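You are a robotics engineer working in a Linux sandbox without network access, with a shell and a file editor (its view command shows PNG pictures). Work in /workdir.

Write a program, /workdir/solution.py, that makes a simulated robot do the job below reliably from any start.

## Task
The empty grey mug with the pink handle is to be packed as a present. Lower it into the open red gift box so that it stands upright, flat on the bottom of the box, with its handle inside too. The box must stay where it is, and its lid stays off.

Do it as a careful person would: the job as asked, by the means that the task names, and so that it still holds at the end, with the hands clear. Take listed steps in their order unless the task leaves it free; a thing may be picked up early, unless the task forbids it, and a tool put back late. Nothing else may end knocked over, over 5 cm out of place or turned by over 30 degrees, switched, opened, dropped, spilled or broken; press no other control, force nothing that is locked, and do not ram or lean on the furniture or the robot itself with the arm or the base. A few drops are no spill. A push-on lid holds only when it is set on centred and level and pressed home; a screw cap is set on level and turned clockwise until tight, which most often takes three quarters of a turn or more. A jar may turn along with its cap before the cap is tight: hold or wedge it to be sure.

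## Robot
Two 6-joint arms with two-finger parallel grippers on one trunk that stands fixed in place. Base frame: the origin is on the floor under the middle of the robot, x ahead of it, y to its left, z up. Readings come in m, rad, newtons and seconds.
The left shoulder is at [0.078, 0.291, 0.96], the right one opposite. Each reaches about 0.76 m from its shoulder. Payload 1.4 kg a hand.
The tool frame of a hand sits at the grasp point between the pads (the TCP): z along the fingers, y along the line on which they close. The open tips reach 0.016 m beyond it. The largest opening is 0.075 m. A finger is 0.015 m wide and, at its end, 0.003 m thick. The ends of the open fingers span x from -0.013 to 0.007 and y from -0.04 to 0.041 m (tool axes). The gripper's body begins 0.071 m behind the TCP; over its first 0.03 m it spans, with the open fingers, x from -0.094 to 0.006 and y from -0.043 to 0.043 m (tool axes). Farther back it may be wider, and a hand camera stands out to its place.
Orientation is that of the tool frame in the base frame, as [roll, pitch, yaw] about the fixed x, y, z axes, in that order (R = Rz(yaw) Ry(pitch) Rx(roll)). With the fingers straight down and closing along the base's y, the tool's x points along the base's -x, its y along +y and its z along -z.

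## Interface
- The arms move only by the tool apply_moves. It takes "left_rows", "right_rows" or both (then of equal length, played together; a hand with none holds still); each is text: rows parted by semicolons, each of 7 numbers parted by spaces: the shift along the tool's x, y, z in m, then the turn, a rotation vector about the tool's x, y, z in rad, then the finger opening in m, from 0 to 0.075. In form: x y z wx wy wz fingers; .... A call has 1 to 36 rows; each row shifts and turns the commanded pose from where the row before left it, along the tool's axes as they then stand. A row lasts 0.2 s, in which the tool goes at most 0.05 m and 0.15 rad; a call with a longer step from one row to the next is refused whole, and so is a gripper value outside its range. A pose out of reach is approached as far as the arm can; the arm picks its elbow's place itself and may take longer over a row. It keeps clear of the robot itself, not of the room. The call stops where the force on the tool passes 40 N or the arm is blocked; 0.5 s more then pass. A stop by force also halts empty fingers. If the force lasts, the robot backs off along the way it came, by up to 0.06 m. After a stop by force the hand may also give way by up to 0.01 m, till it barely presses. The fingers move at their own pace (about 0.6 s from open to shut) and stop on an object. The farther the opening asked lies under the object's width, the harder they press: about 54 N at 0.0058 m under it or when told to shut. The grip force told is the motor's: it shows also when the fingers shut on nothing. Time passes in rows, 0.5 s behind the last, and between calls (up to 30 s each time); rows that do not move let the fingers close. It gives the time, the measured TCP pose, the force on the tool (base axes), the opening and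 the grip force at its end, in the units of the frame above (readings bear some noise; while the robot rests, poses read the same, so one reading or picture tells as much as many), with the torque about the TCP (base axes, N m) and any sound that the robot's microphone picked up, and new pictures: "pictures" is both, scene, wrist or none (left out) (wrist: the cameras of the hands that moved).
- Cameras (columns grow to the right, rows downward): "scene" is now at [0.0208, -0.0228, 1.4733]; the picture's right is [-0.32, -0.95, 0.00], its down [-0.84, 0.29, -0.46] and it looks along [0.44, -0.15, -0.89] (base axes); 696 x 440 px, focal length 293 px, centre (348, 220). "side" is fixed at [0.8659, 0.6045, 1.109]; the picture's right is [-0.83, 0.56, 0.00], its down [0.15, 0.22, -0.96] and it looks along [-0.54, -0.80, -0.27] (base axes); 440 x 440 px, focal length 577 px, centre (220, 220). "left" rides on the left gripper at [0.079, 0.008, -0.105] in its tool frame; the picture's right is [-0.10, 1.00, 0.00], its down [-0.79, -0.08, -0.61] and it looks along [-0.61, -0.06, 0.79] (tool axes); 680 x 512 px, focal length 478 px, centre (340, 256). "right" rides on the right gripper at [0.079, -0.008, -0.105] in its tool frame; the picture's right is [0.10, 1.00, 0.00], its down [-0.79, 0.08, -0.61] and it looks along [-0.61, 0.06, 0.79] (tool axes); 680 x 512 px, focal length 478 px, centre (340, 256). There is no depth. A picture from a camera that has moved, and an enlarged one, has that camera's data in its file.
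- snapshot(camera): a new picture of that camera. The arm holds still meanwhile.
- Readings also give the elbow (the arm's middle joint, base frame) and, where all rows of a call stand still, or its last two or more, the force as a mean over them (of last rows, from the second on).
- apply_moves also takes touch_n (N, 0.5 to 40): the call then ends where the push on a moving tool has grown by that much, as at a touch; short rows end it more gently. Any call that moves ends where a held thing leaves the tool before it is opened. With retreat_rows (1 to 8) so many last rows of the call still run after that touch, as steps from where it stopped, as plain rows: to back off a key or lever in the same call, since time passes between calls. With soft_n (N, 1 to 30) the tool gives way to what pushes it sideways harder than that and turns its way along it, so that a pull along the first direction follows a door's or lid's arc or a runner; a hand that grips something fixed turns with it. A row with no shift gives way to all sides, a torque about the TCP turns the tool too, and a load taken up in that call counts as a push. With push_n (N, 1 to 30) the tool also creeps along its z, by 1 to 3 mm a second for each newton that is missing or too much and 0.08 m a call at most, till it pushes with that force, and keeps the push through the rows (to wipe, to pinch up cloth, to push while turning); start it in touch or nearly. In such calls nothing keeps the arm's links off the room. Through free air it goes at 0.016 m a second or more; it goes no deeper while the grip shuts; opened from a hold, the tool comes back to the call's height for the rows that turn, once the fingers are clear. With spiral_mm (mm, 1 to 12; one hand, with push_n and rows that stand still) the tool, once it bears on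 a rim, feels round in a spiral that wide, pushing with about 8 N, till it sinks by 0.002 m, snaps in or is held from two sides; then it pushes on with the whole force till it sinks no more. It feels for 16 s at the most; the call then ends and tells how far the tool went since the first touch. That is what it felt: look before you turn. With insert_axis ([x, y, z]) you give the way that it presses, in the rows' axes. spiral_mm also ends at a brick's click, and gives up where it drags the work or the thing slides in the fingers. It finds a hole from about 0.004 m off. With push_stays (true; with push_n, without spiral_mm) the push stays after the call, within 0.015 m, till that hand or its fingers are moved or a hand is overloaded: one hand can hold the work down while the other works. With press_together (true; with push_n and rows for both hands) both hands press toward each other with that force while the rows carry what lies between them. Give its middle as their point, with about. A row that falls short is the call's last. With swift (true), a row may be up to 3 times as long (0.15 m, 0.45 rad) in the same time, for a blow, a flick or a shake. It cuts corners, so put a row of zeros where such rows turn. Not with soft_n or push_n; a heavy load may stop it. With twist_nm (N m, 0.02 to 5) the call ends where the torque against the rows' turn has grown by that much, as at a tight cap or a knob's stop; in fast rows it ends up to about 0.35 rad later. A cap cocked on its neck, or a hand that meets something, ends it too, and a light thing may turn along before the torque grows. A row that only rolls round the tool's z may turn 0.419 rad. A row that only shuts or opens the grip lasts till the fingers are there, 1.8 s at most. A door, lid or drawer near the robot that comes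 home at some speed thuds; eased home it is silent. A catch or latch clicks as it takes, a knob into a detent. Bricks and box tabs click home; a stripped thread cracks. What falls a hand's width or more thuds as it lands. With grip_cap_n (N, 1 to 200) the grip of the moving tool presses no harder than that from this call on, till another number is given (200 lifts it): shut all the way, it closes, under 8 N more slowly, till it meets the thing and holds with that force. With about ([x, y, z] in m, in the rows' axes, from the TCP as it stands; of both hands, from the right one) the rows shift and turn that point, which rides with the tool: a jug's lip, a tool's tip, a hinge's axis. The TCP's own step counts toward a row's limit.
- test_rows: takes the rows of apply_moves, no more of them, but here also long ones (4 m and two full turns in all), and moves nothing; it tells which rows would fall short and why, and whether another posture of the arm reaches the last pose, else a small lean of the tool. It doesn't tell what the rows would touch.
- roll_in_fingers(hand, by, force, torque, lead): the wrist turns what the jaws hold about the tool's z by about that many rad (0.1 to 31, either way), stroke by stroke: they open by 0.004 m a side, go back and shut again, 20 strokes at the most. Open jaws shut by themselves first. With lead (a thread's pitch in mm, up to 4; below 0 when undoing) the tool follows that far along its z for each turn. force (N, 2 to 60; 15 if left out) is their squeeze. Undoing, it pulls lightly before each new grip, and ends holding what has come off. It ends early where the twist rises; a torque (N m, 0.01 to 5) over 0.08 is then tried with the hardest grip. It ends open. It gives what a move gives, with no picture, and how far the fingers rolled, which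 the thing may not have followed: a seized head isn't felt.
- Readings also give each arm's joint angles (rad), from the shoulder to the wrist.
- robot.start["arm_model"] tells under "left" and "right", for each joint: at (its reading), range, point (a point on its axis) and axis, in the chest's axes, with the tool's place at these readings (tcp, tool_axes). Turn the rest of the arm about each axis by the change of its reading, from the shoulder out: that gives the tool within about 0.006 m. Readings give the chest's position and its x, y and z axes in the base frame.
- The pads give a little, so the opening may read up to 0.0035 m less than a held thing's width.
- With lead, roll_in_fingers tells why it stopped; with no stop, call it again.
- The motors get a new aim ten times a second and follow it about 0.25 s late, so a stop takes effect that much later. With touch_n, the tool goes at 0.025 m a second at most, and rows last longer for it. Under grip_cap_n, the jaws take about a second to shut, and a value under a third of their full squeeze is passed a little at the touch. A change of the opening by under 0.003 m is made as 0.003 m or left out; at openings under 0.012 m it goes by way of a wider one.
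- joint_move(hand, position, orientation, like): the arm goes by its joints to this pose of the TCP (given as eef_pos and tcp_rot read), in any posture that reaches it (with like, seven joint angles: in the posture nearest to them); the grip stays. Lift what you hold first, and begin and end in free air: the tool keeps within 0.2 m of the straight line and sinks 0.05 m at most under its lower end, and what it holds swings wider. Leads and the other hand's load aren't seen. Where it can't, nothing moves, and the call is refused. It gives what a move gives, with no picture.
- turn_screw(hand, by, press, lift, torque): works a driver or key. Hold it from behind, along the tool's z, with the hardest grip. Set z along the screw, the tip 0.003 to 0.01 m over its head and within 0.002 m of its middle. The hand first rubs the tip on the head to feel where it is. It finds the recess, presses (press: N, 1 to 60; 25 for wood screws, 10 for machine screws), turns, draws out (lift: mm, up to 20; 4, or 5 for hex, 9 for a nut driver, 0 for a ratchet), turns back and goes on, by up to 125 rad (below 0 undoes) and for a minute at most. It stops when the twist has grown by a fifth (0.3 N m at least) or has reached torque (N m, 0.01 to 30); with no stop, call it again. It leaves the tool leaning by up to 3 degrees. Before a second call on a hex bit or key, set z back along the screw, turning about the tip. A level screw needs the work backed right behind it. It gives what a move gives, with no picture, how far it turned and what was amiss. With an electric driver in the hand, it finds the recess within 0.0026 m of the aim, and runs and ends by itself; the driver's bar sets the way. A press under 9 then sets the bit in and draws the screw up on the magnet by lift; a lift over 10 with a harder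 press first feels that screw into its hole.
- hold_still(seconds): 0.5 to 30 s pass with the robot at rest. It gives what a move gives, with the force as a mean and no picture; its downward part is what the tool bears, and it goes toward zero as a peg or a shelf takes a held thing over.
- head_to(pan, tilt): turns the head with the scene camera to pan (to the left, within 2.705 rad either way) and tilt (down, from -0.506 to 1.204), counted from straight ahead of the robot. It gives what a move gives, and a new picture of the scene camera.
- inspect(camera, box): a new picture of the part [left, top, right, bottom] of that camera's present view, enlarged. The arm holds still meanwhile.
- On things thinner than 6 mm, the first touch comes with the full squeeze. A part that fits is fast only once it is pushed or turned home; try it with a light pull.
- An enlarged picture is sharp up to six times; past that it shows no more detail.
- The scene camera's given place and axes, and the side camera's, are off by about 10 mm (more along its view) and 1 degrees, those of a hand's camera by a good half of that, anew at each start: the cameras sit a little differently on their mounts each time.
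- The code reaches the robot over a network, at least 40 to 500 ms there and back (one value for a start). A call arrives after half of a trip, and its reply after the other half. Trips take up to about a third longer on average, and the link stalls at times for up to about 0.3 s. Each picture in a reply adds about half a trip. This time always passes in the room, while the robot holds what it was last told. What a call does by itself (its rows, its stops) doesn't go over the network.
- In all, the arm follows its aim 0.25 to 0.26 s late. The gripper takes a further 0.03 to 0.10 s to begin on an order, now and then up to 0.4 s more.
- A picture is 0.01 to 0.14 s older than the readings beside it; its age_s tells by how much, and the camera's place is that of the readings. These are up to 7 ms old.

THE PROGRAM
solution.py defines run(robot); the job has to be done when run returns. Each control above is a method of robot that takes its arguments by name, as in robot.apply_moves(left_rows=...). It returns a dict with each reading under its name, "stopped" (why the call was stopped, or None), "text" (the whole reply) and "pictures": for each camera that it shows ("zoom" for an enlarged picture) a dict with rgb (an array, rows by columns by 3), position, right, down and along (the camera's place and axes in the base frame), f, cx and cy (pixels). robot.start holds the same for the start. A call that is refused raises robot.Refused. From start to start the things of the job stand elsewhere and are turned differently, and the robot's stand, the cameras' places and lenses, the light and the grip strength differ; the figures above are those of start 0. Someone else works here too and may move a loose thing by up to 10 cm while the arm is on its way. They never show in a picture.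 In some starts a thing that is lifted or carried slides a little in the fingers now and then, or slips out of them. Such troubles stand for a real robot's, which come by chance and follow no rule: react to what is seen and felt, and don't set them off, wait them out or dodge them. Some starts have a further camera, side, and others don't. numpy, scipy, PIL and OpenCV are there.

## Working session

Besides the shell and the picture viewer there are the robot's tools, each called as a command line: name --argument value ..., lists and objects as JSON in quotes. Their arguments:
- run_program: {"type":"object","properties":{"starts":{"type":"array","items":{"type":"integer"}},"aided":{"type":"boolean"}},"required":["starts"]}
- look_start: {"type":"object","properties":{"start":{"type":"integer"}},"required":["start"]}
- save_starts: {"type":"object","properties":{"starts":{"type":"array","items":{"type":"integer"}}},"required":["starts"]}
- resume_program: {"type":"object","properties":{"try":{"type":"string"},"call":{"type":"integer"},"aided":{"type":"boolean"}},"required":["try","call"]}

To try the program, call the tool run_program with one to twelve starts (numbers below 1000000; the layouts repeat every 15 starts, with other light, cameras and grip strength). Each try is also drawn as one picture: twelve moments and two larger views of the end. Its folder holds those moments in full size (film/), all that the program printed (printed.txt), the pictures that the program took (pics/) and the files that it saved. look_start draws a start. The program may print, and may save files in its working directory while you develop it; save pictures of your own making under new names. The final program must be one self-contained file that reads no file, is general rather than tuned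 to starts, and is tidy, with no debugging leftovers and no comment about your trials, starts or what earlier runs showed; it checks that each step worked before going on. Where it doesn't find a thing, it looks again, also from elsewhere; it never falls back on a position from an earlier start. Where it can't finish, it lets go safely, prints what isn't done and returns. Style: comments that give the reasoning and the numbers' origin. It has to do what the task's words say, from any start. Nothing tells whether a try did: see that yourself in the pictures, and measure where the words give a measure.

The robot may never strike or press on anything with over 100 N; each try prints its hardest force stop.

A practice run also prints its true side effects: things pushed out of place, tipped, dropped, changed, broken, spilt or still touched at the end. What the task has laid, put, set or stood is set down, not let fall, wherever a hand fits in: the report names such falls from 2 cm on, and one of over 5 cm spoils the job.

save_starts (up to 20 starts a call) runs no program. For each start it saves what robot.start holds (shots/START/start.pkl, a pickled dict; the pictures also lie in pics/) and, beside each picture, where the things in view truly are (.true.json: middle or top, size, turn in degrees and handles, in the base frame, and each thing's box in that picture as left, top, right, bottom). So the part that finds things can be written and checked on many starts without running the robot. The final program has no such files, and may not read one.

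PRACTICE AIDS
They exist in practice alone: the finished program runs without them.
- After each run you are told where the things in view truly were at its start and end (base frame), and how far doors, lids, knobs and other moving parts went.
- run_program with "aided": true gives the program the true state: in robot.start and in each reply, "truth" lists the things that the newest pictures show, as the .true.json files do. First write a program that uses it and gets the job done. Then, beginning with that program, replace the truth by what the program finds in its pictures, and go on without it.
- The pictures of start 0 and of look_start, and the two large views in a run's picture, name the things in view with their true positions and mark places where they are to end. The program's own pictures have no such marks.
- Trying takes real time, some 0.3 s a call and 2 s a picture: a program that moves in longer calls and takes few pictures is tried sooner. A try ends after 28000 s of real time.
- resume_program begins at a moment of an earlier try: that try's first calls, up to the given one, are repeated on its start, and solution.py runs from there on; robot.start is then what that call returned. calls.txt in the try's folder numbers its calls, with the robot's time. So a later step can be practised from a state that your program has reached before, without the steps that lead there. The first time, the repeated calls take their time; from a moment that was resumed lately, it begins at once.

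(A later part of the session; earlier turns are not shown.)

```bash
cd /workdir && cat src/20_vision.py
```

```text
# ---------------------------------------------------------------------------
# Seeing.  There is no depth and no camera is quite where it is said to be, so
# edge models of known size are fitted to the pictures, together with the
# cameras' own poses.  A model is a set of marks: a point on an edge, the edge's
# direction, the side on which a colour channel is higher, and that channel.
# ---------------------------------------------------------------------------
LIGHT, WHITE, RED, PINK, EITHER = range(5)      # EITHER: an edge of unknown sign


def join(parts):
    return [np.concatenate(column) for column in zip(*parts)]


def line_marks(a, b, side, channel, count):
    a, b = np.array(a, float), np.array(b, float)
    share = (np.arange(count)[:, None] + 0.5) / count
    return (a + share * (b - a), np.tile(unit(b - a), (count, 1)),
            np.tile(np.array(side, float), (count, 1)), np.full(count, channel))


def solid(points):
    """The planes of the convex solid round these points."""
    return np.unique(ConvexHull(points).equations.round(9), axis=0)


def block(xs, ys, zs):
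    return np.array(list(itertools.product(xs, ys, zs)), float)


def blocked(planes, points, eye):
    """Which of the points does the solid hide from the eye?"""
    start = points @ planes[:, :3].T + planes[:, 3]
    rate = (eye - points) @ planes[:, :3].T
    share = -start / np.where(abs(rate) < 1e-12, 1e-12, rate)
    enters = np.where(rate <= -1e-12, share, 0).max(1)
    leaves = np.where(rate > -1e-12, share, 1).min(1)
    return np.maximum(enters, 0) < np.minimum(leaves, 1)


def handle_line(steps):
    spline = CubicSpline(np.arange(len(HANDLE_PATH)), [(x, 0, z) for x, z in HANDLE_PATH])
    return spline(steps), unit(spline(steps, 1))


MUG_SOLID = solid([MUG_R * 1.03 * heading(a) + z * UP
                   for a in np.arange(0, 360, 15) * DEG for z in (0, MUG_H + 0.001)])
BOX_SOLIDS = [solid(block((BOX_ROOM, BOX_OUT + 0.001), (-BOX_OUT, BOX_OUT), (0, BOX_H + 0.001))
                    @ turn(k * 90 * DEG * UP)) for k in range(4)]


def ring_marks(section, out, eye, side, channel):
    """The upper (`side` 1) or lower outline of a ring with this section, in the directions `out`."""
    along = np.cross(UP, out)
    corners = np.array([radius * out + z * UP for radius, z in section])
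    across = side * unit(np.cross(eye - corners[0], along))
    outermost = corners[(corners * across).sum(2).argmax(0), np.arange(len(out))]
    return outermost, along, -across, np.full(len(out), channel)


def body_marks(eye):
    """The mug without its handle: the rim (a ridge, brighter than the walls), foot and flanks."""
    distance = np.hypot(eye[0], eye[1])
    facing, half = np.arctan2(eye[1], eye[0]), np.arccos(min(MUG_R / distance, 1))
    near = heading(facing + np.linspace(-0.95, 0.95, 24) * half)
    if eye[2] - MUG_H > 0.04 * distance:
        parts = [ring_marks(MUG_RIM, heading(np.arange(48) * np.pi / 24), eye, side, LIGHT) for side in (-1, 1)]
    else:                       # edge-on, only the near half shows, its crest against the room
        parts = [ring_marks(MUG_RIM, near, eye, -1, LIGHT), ring_marks(MUG_RIM, near, eye, 1, EITHER)]
    parts.append(ring_marks(MUG_FOOT, near[1::2], eye, -1, EITHER))
    for out in heading(facing + np.array([-half, half])):
        parts.append(line_marks(MUG_FOOT[0][0] * out + 0.008 * UP, MUG_R * out + (MUG_H - 0.004) * UP,
                                -out, EITHER, 20))
    return join(parts)


def handle_marks(eye):
    middle, along = handle_line(np.linspace(0.4, 5.6, 18))
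    across = unit(np.cross(along, eye - middle))
    marks = join([(middle + side * HANDLE_TUBE * across, along, -side * across, np.full(len(middle), PINK))
                  for side in (-1, 1)])
    free = ~blocked(MUG_SOLID, marks[0], eye)
    return [column[free] for column in marks]


def mug_marks(eye):
    return join([body_marks(eye), handle_marks(eye)])


def box_marks(eye):
    """The white lining's rim, and the outline of the red walls that face the eye."""
    parts = []
    for k in range(4):
        out, along = heading(k * 90 * DEG), heading((k + 1) * 90 * DEG)
        faces = eye @ out > BOX_OUT
        parts.append(line_marks(BOX_LINING * (out - 0.94 * along) + BOX_H * UP,
                                BOX_LINING * (out + 0.94 * along) + BOX_H * UP, -out, WHITE, 20))
        if faces:
            parts.append(line_marks(BOX_OUT * (out - 0.9 * along), BOX_OUT * (out + 0.9 * along), UP, RED, 10))
        if faces != (eye @ along > BOX_OUT):
            corner = BOX_OUT * (out + along)
            parts.append(line_marks(corner + 0.006 * UP, corner + (BOX_H - 0.006) * UP,
                                    -along if faces else -out, RED, 12))
    return join(parts)


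# A finger's outline in the tool frame as (x, thickness beyond its pad, z): the
# back of the edge that faces the hand's camera, and the far edge of the pad.
FINGER_BACK = [(0.0075, 0.0016, 0.0163), (0.0075, 0.0067, -0.0097), (0.0075, 0.012, -0.0217)]
FINGER_EDGE = [(0.0065, 0, 0.0171), (-0.004, 0, 0.0167), (-0.0131, 0, 0.0078), (-0.0245, 0, -0.0097)]


def finger_marks(opening):
    parts = []
    for side, path in itertools.product((-1, 1), (FINGER_BACK, FINGER_EDGE)):
        path = (np.array(path) + (0, opening / 2, 0)) * (1, side, 1)
        parts += [line_marks(a, b, (0, 1, 0), EITHER, 10) for a, b in zip(path, path[1:])]
    return join(parts)


# The rest of the hand in the tool frame, a few mm oversize.
PALM = block((-0.097, 0.012), (-0.052, 0.052), (-0.097, -0.052))
WRIST = block((-0.076, -0.01), (-0.033, 0.033), (-0.26, -0.097))
STALK = block((-0.02, 0.08), (-0.016, 0.016), (-0.132, -0.116))
HOUSING = block((0.072, 0.106), (-0.022, 0.022), (-0.139, -0.105))      # of the hand's camera


def hand_solids(opening):
    """Fingers, palm and wrist: what they hide is ignored."""
    finger = np.vstack([block((-0.01, 0.009), (-0.002, 0.005), (0.019,)),
                        block((-0.09, 0.012), (-0.002, 0.027), (-0.06,))]) + (0, opening / 2, 0)
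    return [solid(part) for part in (finger, finger * (1, -1, 1), PALM, WRIST)]


class Body(Pose):
    """A pose for the fit to find.  It is expected where it is first put, give or take
    `doubt`: three shifts (m) and three turns (rad), in the base axes."""

    def __init__(self, pose, doubt, marks=None, solids=(), middle=0.07 * UP):
        super().__init__(pose.p, pose.R)
        self.expected = Pose(pose.p, pose.R)
        self.doubt = np.array(doubt, float)
        self.marks, self.solids, self.middle = marks, solids, middle

    def put(self, pose):
        self.p, self.R = pose.p.copy(), pose.R.copy()

    def pose(self):
        return Pose(self.p, self.R)


def doubt(metres, radians):
    return [metres] * 3 + [radians] * 3


def standing(across, height, yaw):
    """The doubt of a thing that stands on the table."""
    return [across, across, height, FIXED, FIXED, yaw]


def mug_body(pose, doubts):
    return Body(pose, doubts, mug_marks, [MUG_SOLID])


def box_body(pose, doubts):
    return Body(pose, doubts, box_marks, BOX_SOLIDS)


class Picture:
    def __init__(self, data):
        self.rgb, self.f = data["rgb"], data["f"]
        self.centre = np.array([data["cx"], data["cy"]]) - 0.5      # as array indices
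        self.size = np.array(self.rgb.shape[1::-1])
        axes = np.array([data["right"], data["down"], data["along"]]).T
        self.told = Pose(data["position"], Rotation.from_matrix(axes).as_matrix())
        r, g, b = cv2.split(cv2.GaussianBlur(self.rgb.astype(np.float32), (0, 0), 0.8))
        # Red card, yellow ribbon and black table all lack blue, so blue marks the white lining.
        self.channels = [(r + g + b) / 3, b, r - b, r - g, b]

    def project(self, eye, points):
        local = eye.inward(points)
        return self.f * local[..., :2] / np.maximum(local[..., 2:], 1e-3) + self.centre

    def holds(self, pixels, margin=3):
        return ((pixels > margin) & (pixels < self.size - 1 - margin)).all(-1)


def look_up(image, pixels):
    flat = np.round(pixels).astype(int)
    return image[np.clip(flat[..., 1], 0, image.shape[0] - 1), np.clip(flat[..., 0], 0, image.shape[1] - 1)]


class Camera(Body):
    """One viewpoint with its pictures.  `screens` are (pose, solids) that stand in its view;
    `own` are solids in the camera's frame that ride with it."""

    def __init__(self, pose, doubts, pictures, screens=(), own=()):
        super().__init__(pose, doubts)
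        self.pictures, self.screens = list(pictures), list(screens)
        self.own = own


def visible_marks(camera, picture, thing, others):
    """The thing's marks in this picture: points, pixels, normals (to the high side), channels."""
    points, along, side, channel = thing.marks(thing.inward(camera.p))
    points = thing.outward(points)
    pixels = picture.project(camera, points)
    keep = picture.holds(pixels) & (camera.inward(points)[:, 2] > 0.03)
    screens = camera.screens + [(other, other.solids) for other in others if other is not thing]
    if camera.own:
        screens.append((camera @ camera.own[0], camera.own[1]))
    for pose, solids in screens:
        local, eye = pose.inward(points), pose.inward(camera.p)
        for planes in solids:
            keep &= ~blocked(planes, local, eye)
    tangent = unit(picture.project(camera, points + 1e-4 * along @ thing.R.T) - pixels)
    normal = np.stack([-tangent[:, 1], tangent[:, 0]], 1)
    high = picture.project(camera, points + 1e-4 * side @ thing.R.T) - pixels
    normal *= np.where((high * normal).sum(1) < 0, -1, 1)[:, None]
    return points[keep], pixels[keep], normal[keep], channel[keep]


def find_edges(picture, pixels, normal, channel, reach):
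    """For each mark the offset (px) along its normal to the likeliest edge within `reach`,
    and that edge's slope in grey levels a pixel (0 where there is none)."""
    steps = np.arange(-np.ceil(reach) - 1, np.ceil(reach) + 1.01, 0.5)
    tangent = np.stack([-normal[:, 1], normal[:, 0]], 1)
    grid = (pixels[:, None, None] + steps[:, None, None] * normal[:, None, None]
            + np.array([-1.5, 0, 1.5])[:, None] * tangent[:, None, None]).astype(np.float32)
    profile = np.zeros((len(pixels), len(steps)), np.float32)
    for c in np.unique(channel):
        rows = channel == c
        read = cv2.remap(picture.channels[c], grid[rows].reshape(rows.sum(), -1, 2), None,
                         cv2.INTER_LINEAR, borderMode=cv2.BORDER_REPLICATE)
        profile[rows] = read.reshape(rows.sum(), -1, 3).mean(2)
    slope = profile[:, 2:] - profile[:, :-2]
    slope[channel == EITHER] = abs(slope[channel == EITHER])
    before, here, after, steps = slope[:, :-2], slope[:, 1:-1], slope[:, 2:], steps[2:-2]
    peak = (here >= before) & (here > after) & (here > 2.0)         # 2 levels: above the grain
    merit = np.where(peak, np.sqrt(abs(here)) * np.exp(-0.5 * (steps / reach) ** 2), 0)
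    at = np.arange(len(pixels)), merit.argmax(1)
    between = 0.25 * (before[at] - after[at]) / np.minimum(before[at] - 2 * here[at] + after[at], -1e-6)
    found = merit[at] > 0
    return np.where(found, steps[at[1]] + between, 0), np.where(found, here[at], 0)


def pixels_per_metre(camera, picture, thing):
    return picture.f / max(camera.inward(thing.outward(thing.middle))[2], 0.05)


NARROWING = (0.006, 0.005, 0.004, 0.003, 0.002, 0.0015, 0.0012, 0.0012)


def fit(cameras, things, reaches=NARROWING):
    """Gauss-Newton on all poses at once, seeking edges ever nearer (m) to the model.
    Returns each body's covariance."""
    bodies = list(things) + list(cameras)
    slots = [slice(6 * i, 6 * i + 6) for i in range(len(bodies))]
    for reach in reaches:
        A = np.diag(np.concatenate([body.doubt for body in bodies]) ** -2.0)
        b = -A @ np.concatenate([np.r_[body.p - body.expected.p, turn_vector(body.R @ body.expected.R.T)]
                                 for body in bodies])
        for (i, thing), (k, camera) in itertools.product(enumerate(things), enumerate(cameras, len(things))):
            for picture in camera.pictures:
                points, pixels, normal, channel = visible_marks(camera, picture, thing, things)
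                if not len(points):
                    continue
                scale = pixels_per_metre(camera, picture, thing)
                window = max(reach * scale, 2.0)
                offset, slope = find_edges(picture, pixels, normal, channel, window)
                # An edge is trusted to 1 px or 0.5 mm; faint and stray ones count less.
                weight = (np.minimum(slope / 8, 1) / (1 + (offset / (0.4 * window)) ** 2) ** 2
                          / max(1.0, 0.0005 * scale) ** 2)
                local = camera.inward(points)
                pull = (np.c_[normal, -(normal * local[:, :2]).sum(1) / local[:, 2]]
                        * (picture.f / local[:, 2:])) @ camera.R.T
                J = np.zeros((len(points), len(b)))
                J[:, slots[i]] = np.c_[pull, np.cross(points - thing.p, pull)]
                J[:, slots[k]] = -np.c_[pull, np.cross(points - camera.p, pull)]
                A += J.T @ (J * weight[:, None])
                b += J.T @ (weight * offset)
        step = np.linalg.solve(A, b)
        for body, slot in zip(bodies, slots):
            body.put(Pose(body.p + step[slot][:3], turn(step[slot][3:]) @ body.R))
    covariance = np.linalg.inv(A)
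    for body, slot in zip(bodies, slots):
        body.covariance = covariance[slot, slot]


def agreement(camera, thing, others=()):
    """The share of the thing's visible marks that lie on an edge, and how many are visible."""
    hits = []
    for picture in camera.pictures:
        _, pixels, normal, channel = visible_marks(camera, picture, thing, others)
        if len(pixels):
            window = max(0.0009 * pixels_per_metre(camera, picture, thing), 1.5)
            offset, slope = find_edges(picture, pixels, normal, channel, window)
            hits += list((slope > 3) & (abs(offset) <= window))
    return (np.mean(hits) if hits else 0.0), len(hits)


class Votes:
    """Slides outlines over a camera's first picture, by up to `reach` m at the thing's
    distance, and tells how well they lie on edges."""

    def __init__(self, camera, thing, reach):
        self.camera, self.picture = camera, camera.pictures[0]
        scale = pixels_per_metre(camera, self.picture, thing)
        self.cell = max(1.0, 0.001 * scale)         # a millimetre or a pixel
        self.span = int(reach * scale / self.cell) + 1
        self.slopes = []
        for channel in self.picture.channels:
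            small = cv2.resize(channel, None, fx=1 / self.cell, fy=1 / self.cell, interpolation=cv2.INTER_AREA)
            self.slopes.append([np.pad(part, self.span + 1)
                                for part in np.gradient(cv2.GaussianBlur(small, (0, 0), 1.2))])

    def cast(self, thing, others):
        """The votes for each slide (no slide is in the middle) and the number of voters."""
        _, pixels, normal, channel = visible_marks(self.camera, self.picture, thing, others)
        side = 2 * self.span + 1
        votes = np.zeros((side, side), np.float32)
        for (x, y), (nx, ny), c in zip(np.round((pixels + 0.5) / self.cell + 0.5).astype(int), normal, channel):
            part = np.s_[y:y + side, x:x + side]
            slope = self.slopes[c][1][part] * np.float32(nx) + self.slopes[c][0][part] * np.float32(ny)
            votes += np.clip(0.5 * abs(slope) if c == EITHER else slope, 0, 5)
        return votes, len(pixels)


def lock_on(camera, thing, mover, reach, depths=(0,), rolls=(0,), others=()):
    """Try the thing's outline all over one picture, at several distances and rolls about the
    line of sight, and put `mover` (the camera or the thing) where it lies best on edges."""
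    ballot, picture = Votes(camera, thing, reach), camera.pictures[0]
    start, middle = thing.pose(), thing.outward(thing.middle)
    sight = unit(middle - camera.p)
    best, best_pose = -1, start
    for depth, roll in itertools.product(depths, rolls):
        R = turn(roll * sight)
        thing.put(Pose(middle + depth * sight + R @ (start.p - middle), R @ start.R))
        votes, voters = ballot.cast(thing, others)
        merit = votes.max() / (voters + 20)         # 20: a handful of marks proves little
        if merit > best:
            slide = (np.array(np.unravel_index(votes.argmax(), votes.shape))[::-1] - ballot.span) * ballot.cell
            seen = unit(camera.R @ np.r_[(picture.project(camera, middle) + slide - picture.centre) / picture.f, 1])
            swing = turn(np.cross(sight, seen))
            best, best_pose = merit, Pose(camera.p + swing @ (thing.p - camera.p), swing @ thing.R)
    if mover is thing:
        thing.put(best_pose)
    else:
        thing.put(start)
        camera.put(start @ best_pose.inv() @ camera)


def lock_in_space(cameras, thing, reach, turns=((0, 0, 0),), others=()):
    """Put the thing where its outline lies best on edges in all the cameras at once, trying
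    these turns about its middle and all shifts up to `reach` (m along x, y and z)."""
    shifts = np.stack(np.meshgrid(*[np.arange(-(r // 0.0015), r // 0.0015 + 1) * 0.0015 for r in reach]), -1)
    shifts = shifts.reshape(-1, 3)
    start, middle = thing.pose(), thing.outward(thing.middle)
    ballots = [Votes(camera, thing, 1.5 * max(reach)) for camera in cameras]
    slides = [(b.picture.project(b.camera, middle + shifts) - b.picture.project(b.camera, middle)) / b.cell + b.span
              for b in ballots]
    nearness = 1 - 0.1 * (shifts ** 2).sum(1) / max(reach) ** 2     # of equals, the least shift wins
    best, best_pose = -1, start
    for R in turn(np.array(turns, float)):
        thing.put(Pose(middle + R @ (start.p - middle), R @ start.R))
        casts = [ballot.cast(thing, others) for ballot in ballots]
        merit = (nearness * sum(look_up(votes, slide) for (votes, _), slide in zip(casts, slides))
                 / (sum(voters for _, voters in casts) + 20))
        if merit.max() > best:
            best, best_pose = merit.max(), thing.shifted(shifts[merit.argmax()])
    thing.put(best_pose)


def sweep_table(camera, picture, height, step, score_of, count, apart):
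    """The best few places on the table ahead (x, y, angle) for a score of many places."""
    xs, ys = np.meshgrid(np.arange(0.3, 0.9, step), np.arange(-0.8, 0.8, step))
    places = np.stack([xs.ravel(), ys.ravel(), np.full(xs.size, height)], 1)
    places = places[picture.holds(picture.project(camera, places + 0.05 * UP), 8)]
    if not len(places):
        return []
    score, angle = score_of(places)
    found = []
    while len(found) < count and score.max() > 0:
        i = score.argmax()
        found.append((upright(places[i], angle[i]), score[i]))
        score[np.linalg.norm(places - places[i], axis=1) < apart] = 0
    return found


def box_guesses(camera, picture, height):
    """Places where red walls stand round a pale opening."""
    r, g, b = cv2.split(picture.rgb.astype(np.float32) + 4)
    red = ((r > 1.7 * b) & (r > 1.5 * g) & (r > 45)).astype(np.float32)
    pale = ((np.minimum(g, b) > 0.55 * r) & (b > 60)).astype(np.float32)

    def score_of(places):
        scores = []
        yaws = np.arange(0, 90, 10) * DEG
        for yaw in yaws:
            R = turn(yaw * UP)
            opening = block((-0.052, 0, 0.052), (-0.052, 0, 0.052), (BOX_H,)) @ R.T
            inside = look_up(pale, picture.project(camera, places[:, None] + opening)).mean(1)
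            walls, weights = 0, 1e-9
            for k in range(4):
                face = block((BOX_OUT,), (-0.052, -0.025, 0.025, 0.052), (0.02, 0.05, 0.085))
                face = face @ turn((yaw + k * 90 * DEG) * UP).T
                weight = np.maximum(unit(camera.p - places) @ heading(yaw + k * 90 * DEG) - 0.1, 0)
                walls = walls + weight * look_up(red, picture.project(camera, places[:, None] + face)).mean(1)
                weights = weights + weight
            scores.append(inside * walls / weights)
        return np.max(scores, 0) - 0.3, yaws[np.argmax(scores, 0)]

    return [pose for pose, _ in sweep_table(camera, picture, height, 0.008, score_of, 3, 0.06)]


def mug_guesses(camera, picture, height):
    """Places where a grey shape of the mug's size is lighter than the table all round."""
    r, g, b = cv2.split(cv2.GaussianBlur(picture.rgb.astype(np.float32), (0, 0), 0.7) + 8)
    grey = (np.maximum(np.maximum(r, g), b) < 1.45 * np.minimum(np.minimum(r, g), b)).astype(np.float32)
    level = np.log(b)

    def score_of(places):
        facing = np.arctan2(camera.p[1] - places[:, 1], camera.p[0] - places[:, 0])
        # The outline as (angle from the camera's side, height): far rim, flanks, foot.
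        outline = ([(a, MUG_H) for a in range(90, 271, 20)] + [(a, 0.012) for a in range(-60, 61, 30)]
                   + [(a, z) for a in (-90, 90) for z in (0.02, 0.04, 0.06, 0.08)])
        angles, heights = np.array(outline).T
        out, base = heading(facing[:, None] + angles * DEG), places[:, None] + heights[:, None] * UP
        inner = picture.project(camera, base + (MUG_R - 0.005) * out)
        outer = picture.project(camera, base + (MUG_R + 0.012) * out)
        contrast = np.clip((look_up(level, inner) - look_up(level, outer)) / 0.4, -0.5, 1)
        filled = picture.project(camera, base + 0.5 * MUG_R * out)
        score = (contrast * look_up(grey, inner)).mean(1) * look_up(grey, filled).mean(1)
        return score - 0.2, np.zeros(len(places))

    return [pose for pose, _ in sweep_table(camera, picture, height, 0.005, score_of, 5, 0.04)]


def handle_yaw(cameras, mug, others=()):
    """The turn of the mug about its axis that puts the handle on pink, and how many points
    of the handle's middle line then lie on pink."""
    middle, along = handle_line(np.linspace(0.5, 5.5, 24))
    turns = np.arange(-180, 180, 3) * DEG
    points = mug.outward(np.array([middle @ turn(a * UP).T for a in turns]))
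    merit, hits = np.zeros(len(turns)), np.zeros(len(turns))
    for camera in cameras:
        flat = points.reshape(-1, 3)
        shown = ~blocked(MUG_SOLID, mug.inward(flat), mug.inward(camera.p))
        for pose, solids in camera.screens + [(other, other.solids) for other in others]:
            for planes in solids:
                shown &= ~blocked(planes, pose.inward(flat), pose.inward(camera.p))
        for picture in camera.pictures:
            r, g, b = cv2.split(cv2.GaussianBlur(picture.rgb.astype(np.float32), (0, 0), 1.5) + 4)
            # The handle has 1.3 to 2.5 times as much red as green, the red card more, grey less.
            pink = np.clip((r / g - 1.2) / 0.25, 0, 1) * np.clip((3.2 - r / g) / 0.6, 0, 1) * (b > 0.7 * g)
            pixels = picture.project(camera, points)
            counts = shown.reshape(len(turns), -1) & picture.holds(pixels)
            value = look_up(pink, pixels)
            merit += (counts * (value - 0.5)).sum(1)
            hits += (counts * value).sum(1)
    best = np.convolve(np.r_[merit[-1], merit, merit[0]], np.ones(3), "valid").argmax()
    return turns[best], hits[best]


class TableMap:
    """How far each place on the table round the mug is from the table's edge and from all
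    things but mug and box, judged by the edges in a picture."""
    CELL, SPAN = 0.003, 0.27

    def __init__(self, camera, mug, box):
        picture, steps = camera.pictures[0], np.arange(-self.SPAN, self.SPAN, self.CELL)
        self.corner = mug.p[:2] - self.SPAN
        shade = np.log(cv2.GaussianBlur(picture.rgb.astype(np.float32), (0, 0), 1.5) + 12)
        slope = np.hypot(*np.gradient(shade, axis=(0, 1))).max(2)
        for thing, plan in ((mug, MUG_POINTS * (1.25, 1.25, 0)), (box, block(*[(-0.075, 0.075)] * 2, (0,)))):
            halo = picture.project(camera, thing.outward(np.vstack([plan - 0.01 * UP, plan + 0.11 * UP])))
            cv2.fillConvexPoly(slope, cv2.convexHull(halo.astype(np.int32)), 0)
        # The top's cloudy pattern and soft shadows change by under 7 % a pixel, outlines by over 11 %.
        _, lines = cv2.connectedComponents((slope > 0.06).astype(np.uint8))
        outlines = cv2.dilate(np.isin(lines, lines[slope > 0.1]).astype(np.uint8), np.ones((3, 3)))
        pixels = picture.project(camera, mug.p + np.stack([*np.meshgrid(steps, steps), np.zeros((len(steps),) * 2)], -1))
        free = np.pad((look_up(outlines, pixels) == 0) & picture.holds(pixels), 1)
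        self.room = cv2.distanceTransform(free.astype(np.uint8), cv2.DIST_L2, 5)[1:-1, 1:-1] * self.CELL

    def room_at(self, places):
        return look_up(self.room, (places[..., :2] - self.corner) / self.CELL)
```

```bash
cd /workdir && cat src/30_arm.py src/40_plan.py
```

```text
# ---------------------------------------------------------------------------
# The arms.  All goals are true poses, in the frame that the head camera sets;
# each arm keeps how its true pose differs from its reading.
# ---------------------------------------------------------------------------
OPEN = 0.075
POINTING_DOWN = np.diag([-1.0, 1.0, -1.0])
JOINT_STIFFNESS = (80.0, 80.0, 10.0)    # N m/rad of shoulder, elbow and wrist, from their sag under a load


class Trouble(Exception):
    """A step did not work as planned."""


def tool_axes(azimuth, tilt):
    """Fingers `tilt` from straight down towards `azimuth`, closing level across that way."""
    return turn(azimuth * UP) @ turn((0, -tilt, 0)) @ POINTING_DOWN


def between(a, b, share):
    return Pose(a.p + share * (b.p - a.p), turn(share * turn_vector(b.R @ a.R.T)) @ a.R)


class Link:
    """The robot, with its newest readings."""

    def __init__(self, robot):
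        self.robot, self.now = robot, dict(robot.start)

    def call(self, name, **arguments):
        try:
            reply = getattr(self.robot, name)(**arguments)
        except self.robot.Refused as refusal:
            raise Trouble("%s was refused (%s)" % (name, refusal))
        self.now.update(reply)
        return reply

    def picture(self, camera):
        return Picture(self.call("snapshot", camera=camera)["pictures"][camera])


class Arm:
    def __init__(self, link, side):
        self.link, self.side = link, side
        self.sign = 1 if side == "left" else -1
        self.opening = OPEN
        self.error = Pose(np.zeros(3), np.eye(3))       # true pose = reading @ error
        self.mount = None                               # the camera in the tool frame
        start = link.robot.start
        model = start["arm_model"][side]
        base, shoulder, _, elbow, wrist, swivel, roll = np.array(model["point"]) + start["chest position"]
        tool = Pose(np.add(model["tcp"], start["chest position"]), np.array(model["tool_axes"]).T)
        self.base = np.r_[base[:2], shoulder[2]]
        self.shoulder_out = np.linalg.norm(shoulder - self.base)
        self.upper, self.fore = np.linalg.norm(elbow - shoulder), np.linalg.norm(wrist - elbow)
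        # The last two axes cross in one point, which lies in the arm's upright plane.
        axes = np.array(model["axis"][5:7]).T
        cross = swivel + axes[:, 0] * np.linalg.lstsq(axes, roll - swivel, rcond=None)[0][0]
        self.cross, self.neck = tool.inward(cross), np.linalg.norm(cross - wrist)

    def reading(self):
        now = self.link.now
        return Pose(now[self.side + "_eef_pos"],
                    Rotation.from_euler("xyz", now[self.side + "_tcp_rot"]).as_matrix())

    def pose(self):
        return self.reading() @ self.error

    def width(self):
        return self.link.now[self.side + "_grip_width"]

    def joints_at(self, reading):
        """Shoulder and wrist joint for this tool pose, and the unit vector along the neck."""
        cross = reading.outward(self.cross)
        out = unit((cross - self.base) * (1, 1, 0))
        neck = unit(out * (out @ reading.R[:, 2]) + UP * reading.R[2, 2])
        return self.base + self.shoulder_out * out, cross - self.neck * neck, neck

    def spare_reach(self, pose):
        """How far (m) the arm could stretch beyond this pose; below zero if it can't get there."""
        shoulder, wrist, neck = self.joints_at(pose @ self.error.inv())
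        span = np.linalg.norm(wrist - shoulder)
        spare = self.upper + self.fore - span
        if spare > 0:
            fold = np.arccos(np.clip((span ** 2 + self.fore ** 2 - self.upper ** 2) / (2 * span * self.fore), -1, 1))
            forearm = np.arcsin((wrist[2] - shoulder[2]) / span) - fold
            bend = forearm - np.arctan2(neck[2], neck @ unit((wrist - self.base) * (1, 1, 0)))
            if bend > 98 * DEG:             # the wrist's range ends 102 degrees down from the forearm
                return -0.01
        return spare

    def screens(self):
        """What this arm hides from the other cameras."""
        pose = self.pose()
        _, wrist, _ = self.joints_at(self.reading())
        elbow = np.array(self.link.now[self.side + "_elbow"])
        link = block((-0.04, 0.04), (-0.04, 0.04), (-0.04, 0.04))
        return [(pose, hand_solids(self.width()) + [solid(STALK), solid(HOUSING)]),
                (upright(np.zeros(3), 0), [solid(np.vstack([link + wrist, link + elbow]))])]

    def rows(self, goals, step, opening):
        """Rows from where the tool is read to be through these goals, in straight lines."""
        rows, here = [], self.reading()
        for goal in goals:
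            goal = goal @ self.error.inv()
            swing = turn_vector(here.R.T @ goal.R)
            count = int(max(np.linalg.norm(goal.p - here.p) / step, np.linalg.norm(swing) / (3 * step))) + 1
            for i in range(count):
                shift = (goal.p - here.p) / count @ between(here, goal, i / count).R
                rows.append(" ".join("%.5f" % v for v in (*shift, *swing / count, opening)))
            here = goal
        return rows

    def play(self, rows, **options):
        for i in range(0, len(rows), 36):
            reply = self.link.call("apply_moves", **{self.side + "_rows": "; ".join(rows[i:i + 36])}, **options)
            if reply["stopped"]:
                raise Trouble("the %s arm was stopped (%s)" % (self.side, reply["stopped"]))

    def move(self, *goals, step=0.035, **options):
        """Go through the goals, `step` m a row."""
        self.play(self.rows(goals, step, self.opening), **options)

    def settle(self, goal, within=0.002, tries=3):
        """The soft joints come to rest some mm off: make up for that."""
        for _ in range(tries):
            here = self.pose()
            if np.linalg.norm(goal.p - here.p) < within and np.linalg.norm(turn_vector(goal.R @ here.R.T)) < DEG:
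                break
            self.move(goal, step=0.01)

    def braced(self, goal, weight, at):
        """The goal to ask for so that the arm ends at `goal` while it takes up `weight` (N,
        below zero to give it off) that hangs at the point `at`."""
        shoulder, wrist, _ = self.joints_at(self.reading())
        axis = np.cross(unit((wrist - self.base) * (1, 1, 0)), UP)
        shift, swing = np.zeros(3), np.zeros(3)
        for joint, stiffness in zip((shoulder, self.link.now[self.side + "_elbow"], wrist), JOINT_STIFFNESS):
            bend = axis * (np.cross(at - joint, weight * UP) @ axis) / stiffness
            shift, swing = shift + np.cross(bend, goal.p - joint), swing + bend
        return Pose(goal.p + shift, turn(swing) @ goal.R)

    def grip(self, opening, **options):
        self.opening = opening
        self.play(["0 0 0 0 0 0 %.4f" % opening] * 3, **options)

    def measure_mount(self):
        """Find the camera's place on the hand from the open fingers in its picture."""
        picture = self.link.picture(self.side)
        told = self.reading().inv() @ picture.told
        camera = Camera(told, doubt(0.006, 0.6 * DEG), [picture])
        fingers = Body(upright(np.zeros(3), 0), doubt(FIXED, FIXED),
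                       lambda eye: finger_marks(self.width()), middle=np.zeros(3))
        lock_on(camera, fingers, camera, 0.018, depths=np.arange(-0.012, 0.013, 0.004))
        fit([camera], [fingers], (0.003, 0.002, 0.002, 0.001, 0.001, 0.0006, 0.0006))
        self.mount = camera.pose() if agreement(camera, fingers)[0] > 0.5 else told

    def camera(self, metres, radians, screens=()):
        """A new picture of the hand's camera, expected where the hand is believed to be."""
        picture = self.link.picture(self.side)
        return Camera(self.pose() @ self.mount, doubt(metres, radians), [picture], screens,
                      own=(self.mount.inv(), hand_solids(self.width())))

    def learn(self, seen, in_hand):
        """Something that rides at `in_hand` was seen at `seen`: that tells where the hand is."""
        self.error = self.reading().inv() @ seen @ in_hand.inv()

    def azimuth_to(self, point):
        return np.arctan2(point[1] - self.base[1], point[0] - self.base[0])

    def park(self, wider=0.0):
        """Beside the head camera's view of the table, with the light floor behind the open fingers."""
        goal = Pose((0.23 - 0.6 * wider, self.sign * (0.45 + wider), 1.0), tool_axes(self.sign * 1.2, 0))
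        if np.linalg.norm(self.pose().p - goal.p) > 0.04:
            self.opening = OPEN
            self.move(goal)


# ---------------------------------------------------------------------------
# Planning.  The mug is wider than the hand opens, so it is pinched by its wall.
# The arms reach it only with the hand tilted; the fingers then close across the
# arm's direction, on the mug's left or right side, which also leaves the hand
# above the box.  How the hand is turned at each end sets the handle into a
# corner of the box, the only place where it has room to spare.
# ---------------------------------------------------------------------------
FINGER_TIP = np.array([0.0065, 0, 0.017])       # the lowest point of a tilted pad
APPROACH_OPENING = 0.045            # 20 mm of play on each side of the wall
RELEASE_OPENING = 0.019             # 5 mm a side more than a pinch reads
CARRY_HEIGHT = BOX_H + 0.026        # of the mug's foot: clears the box after a slide in the fingers
STAGING_HEIGHT = 0.025              # of the foot, while the mug is only moved across the table
TILTS = np.arange(20, 69, 4) * DEG  # beyond that the palm comes down to the box's rim
SWINGS = np.arange(-32, 33, 4) * DEG            # of the hand, away from its arm's own direction
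NO_WAY = 1000.0                     # the cost of what can't be done


def grip_on(side, tilt):
    """The tool's pose on a mug whose x is the hand's azimuth; `side` is 1 on its left."""
    # The flatter the finger, the longer the chord of the wall that it spans: keep that
    # under 40 mm, and put its middle where the wall runs along the pads.
    depth = min(0.030, 0.028 - 0.0004 * (tilt / DEG - 45))
    ahead = 0.45 * depth * (np.tan(tilt) + np.tan(tilt - 45 * DEG))
    R = tool_axes(0, tilt)
    return Pose((ahead, side * MUG_BORE, MUG_H - depth) - R @ FINGER_TIP, R)


def hand_azimuth(tool):
    pointing = tool.R[:, 2] - tool.R[:, 0]          # at any tilt, one of the two points ahead
    return np.arctan2(pointing[1], pointing[0])


def finger_points(opening):
    """The backs of both fingers along their two edges, in the tool frame."""
    behind = np.linspace(-0.017, 0.05, 14)
    thickness = np.interp(behind, (-0.017, 0.0097, 0.0217, 0.05), (0.002, 0.0067, 0.012, 0.025))
    far_edge = np.interp(behind, (-0.017, -0.0078, 0.0097, 0.05), (-0.004, -0.0131, -0.0245, -0.06))
    return np.vstack([np.c_[x, side * (opening / 2 + thickness), -behind]
                      for x in (np.full(14, 0.0075), far_edge) for side in (-1, 1)])


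# The lowest parts of a tilted hand behind its fingers: the camera and the palm's front edge.
HAND_POINTS = np.vstack([block((0.076, 0.089, 0.102), (-0.022, 0, 0.022), (-0.135, -0.109)),
                         block((0.012,), (-0.05, -0.025, 0, 0.025, 0.05), (-0.055, -0.095))])
HANDLE_POINTS = handle_line(np.linspace(0, 6, 19))[0]
MUG_POINTS = np.vstack([MUG_R * heading(np.arange(0, 360, 7.5) * DEG)]
                       + [HANDLE_POINTS + HANDLE_TUBE * heading(a * DEG) for a in range(-90, 91, 45)])


def gap_to_box(points, box):
    """How far the nearest of these points stays from the outside of the box."""
    local = box.inward(points)
    return np.maximum(abs(local[:, :2]).max(1) - BOX_OUT, local[:, 2] - BOX_H).min()


def lowered_points(held):
    """All that goes below the box's rim, in the frame of a mug held at `held`."""
    fingers = held.inward(finger_points(RELEASE_OPENING))
    return np.vstack([MUG_POINTS, fingers[fingers[:, 2] < BOX_H - BOX_FLOOR + 0.005]])


def seat(box, yaw, points):
    """Where a mug with this yaw stands best in the box, and the play it then has each way."""
    flat = (points @ turn((yaw - box.yaw) * UP).T)[:, :2]
    low, high = flat.min(0), flat.max(0)
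    return upright(box.outward(np.r_[-(low + high) / 2, BOX_FLOOR]), yaw), BOX_ROOM - (high - low).max() / 2


def shortfall(value, least, ample):
    """The cost of a margin: none from `ample` on, 10 at `least`, no way under that."""
    return NO_WAY if value < least else 10 * max(0.0, (ample - value) / (ample - least)) ** 2


def reach_cost(arm, tool, lift, least):
    return shortfall(min(arm.spare_reach(tool), arm.spare_reach(tool.shifted(lift * UP))), least, 0.045)


def swing_cost(swing):
    """Turned sideways, the camera behind the hand comes near whatever stands beside."""
    return (swing / (20 * DEG)) ** 2


def best_seat(arm, held, box, least_spare=0.015):
    """The cheapest way to stand a mug held like this in the box: (cost, the mug's pose)."""
    points = lowered_points(held)
    straight = arm.azimuth_to(box.p) - hand_azimuth(held.inv())
    best = (NO_WAY, None)
    for swing in SWINGS:
        mug, play = seat(box, straight + swing, points)
        cost = swing_cost(swing) + 2 * shortfall(play, 0.005, 0.014)
        if cost < best[0]:
            tool = mug @ held.inv()
            cost += (reach_cost(arm, tool, CARRY_HEIGHT, least_spare)
                     + shortfall(gap_to_box(tool.outward(HAND_POINTS), box), 0.008, 0.02))
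            if cost < best[0]:
                best = (cost, mug)
    return best


def grasps(arms, mug, box, lift):
    """All ways to take the mug and raise it by `lift`, cheapest first: (cost, arm, held)."""
    found, fingers = [], finger_points(APPROACH_OPENING)
    for arm, side, tilt, swing in itertools.product(arms, (-1, 1), TILTS, SWINGS):
        tool = upright(mug.p, arm.azimuth_to(mug.p) + swing) @ grip_on(side, tilt)
        # A steep hand pinches deeper and keeps its camera high; one on the mug's outer
        # side hides less from the head.
        cost = (swing_cost(swing) + (max(tilt - 36 * DEG, 0) / (9 * DEG)) ** 2 + (side != arm.sign)
                + reach_cost(arm, tool, lift, 0.015))
        if cost < NO_WAY:
            held = tool.inv() @ mug
            to_handle = np.linalg.norm(held.outward(HANDLE_POINTS)[:, None] - fingers, axis=2).min()
            hand = tool.outward(np.vstack([fingers, HAND_POINTS]))
            cost += shortfall(to_handle - HANDLE_TUBE, 0.008, 0.018) + shortfall(gap_to_box(hand, box), 0.008, 0.025)
            if cost < NO_WAY:
                found.append((cost, arm, held))
    return sorted(found, key=lambda way: way[0])


def best_packing(arms, mug, box):
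    """The cheapest way to take the mug and stand it in the box: (cost, arm, held)."""
    best = (NO_WAY, None, None)
    for cost, arm, held in grasps(arms, mug, box, CARRY_HEIGHT):
        if cost >= best[0]:
            break
        cost += best_seat(arm, held, box)[0]
        if cost < best[0]:
            best = (cost, arm, held)
    return best


def staging_places(arms, mug, box, table):
    """Free places for the mug, the best first: within easy reach of the arm nearest the box."""
    packer = min(arms, key=lambda arm: np.linalg.norm(arm.base - box.p))
    steps = np.arange(-0.18, 0.181, 0.015)
    places = mug.p + block(steps, steps, (0,))
    ways = mug.p + np.linspace(0, 1, 25)[:, None, None] * (places - mug.p)
    # The handle sweeps 78 mm round the place; on the way, the foot's 40 mm must be clear.
    free = (table.room_at(places) > 0.075) & (table.room_at(ways).min(0) > min(0.045, 0.8 * table.room_at(mug.p)))
    # Within 0.52 m the arm reaches with ease; within 0.18 m of the box the hand has little room.
    cost = (np.maximum(np.linalg.norm((places - packer.base)[:, :2], axis=1), 0.52)
            + 2 * np.maximum(0.18 - np.linalg.norm(places - box.p, axis=1), 0)
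            + 0.15 * np.linalg.norm(places - mug.p, axis=1))
    return places[free][np.argsort(cost[free])]


def best_staging(arms, mug, box, table):
    """The cheapest way to stand the mug somewhere else and pack it from there:
    (cost of both, arm, held, the mug's new pose)."""
    best, tried = (NO_WAY, None, None, None), []
    takes = grasps(arms, mug, box, STAGING_HEIGHT)
    for place in staging_places(arms, mug, box, table):
        if len(tried) == 5 or any(np.linalg.norm(place - other) < 0.035 for other in tried):
            continue
        tried.append(place)
        for swing in (0, -20 * DEG, 20 * DEG):
            moves = []
            for cost, arm, held in takes[:40]:
                staged = upright(place, arm.azimuth_to(place) + swing - hand_azimuth(held.inv()))
                moves.append((cost + swing_cost(swing) + reach_cost(arm, staged @ held.inv(), STAGING_HEIGHT, 0.015)
                              + passing_cost(held, mug, staged, box), arm, held, staged))
            cost, arm, held, staged = min(moves, key=lambda move: move[0], default=best)
            if 0.5 * cost < best[0] and cost < NO_WAY:      # half: a low carry asks less of the grip
                cost = 0.5 * cost + best_packing(arms, staged, box)[0]
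                if cost < best[0]:
                    best = (cost, arm, held, staged)
    return best


def passing_cost(held, start, end, box):
    """For how near mug and hand come to the box on a low way between these poses of the mug."""
    points = np.vstack([MUG_POINTS, held.inward(np.vstack([finger_points(RELEASE_OPENING), HAND_POINTS]))])
    gap = min(gap_to_box(between(start, end, share).outward(points), box) for share in (0.25, 0.5, 0.75, 1))
    return shortfall(gap, 0.012, 0.03)


def lookout(arm, target, head):
    """Where this arm holds its camera to see the target from as far beside the head as it can,
    or None."""
    best, heads_view = (0, None), unit(target - head)
    # Look through the middle of the open fingers, 15 mm past their tips.
    gap = unit(np.array([0.0, 0.0, 0.032]) - arm.mount.p)
    ahead = tool_axes(0, 0) @ gap
    for azimuth, slope, distance in itertools.product(np.arange(-120, 121, 6) * DEG, np.arange(16, 41, 8) * DEG,
                                                      np.arange(0.4, 0.8, 0.04)):
        R = tool_axes(azimuth, 90 * DEG - slope - np.arctan2(ahead[0], -ahead[2]))
        view = R @ gap
        tool = Pose(target - distance * view - R @ arm.mount.p, R)
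        merit = np.linalg.norm(np.cross(view, heads_view)) / distance
        if (merit > best[0] and arm.sign * np.cross(view, heads_view)[2] > 0
                and abs(wrap(azimuth - arm.azimuth_to(tool.p))) < 70 * DEG
                and tool.p[2] > TABLE_Z + 0.21 and 0.025 < arm.spare_reach(tool) < 0.3):
            best = (merit, tool)
    return best[1]
```

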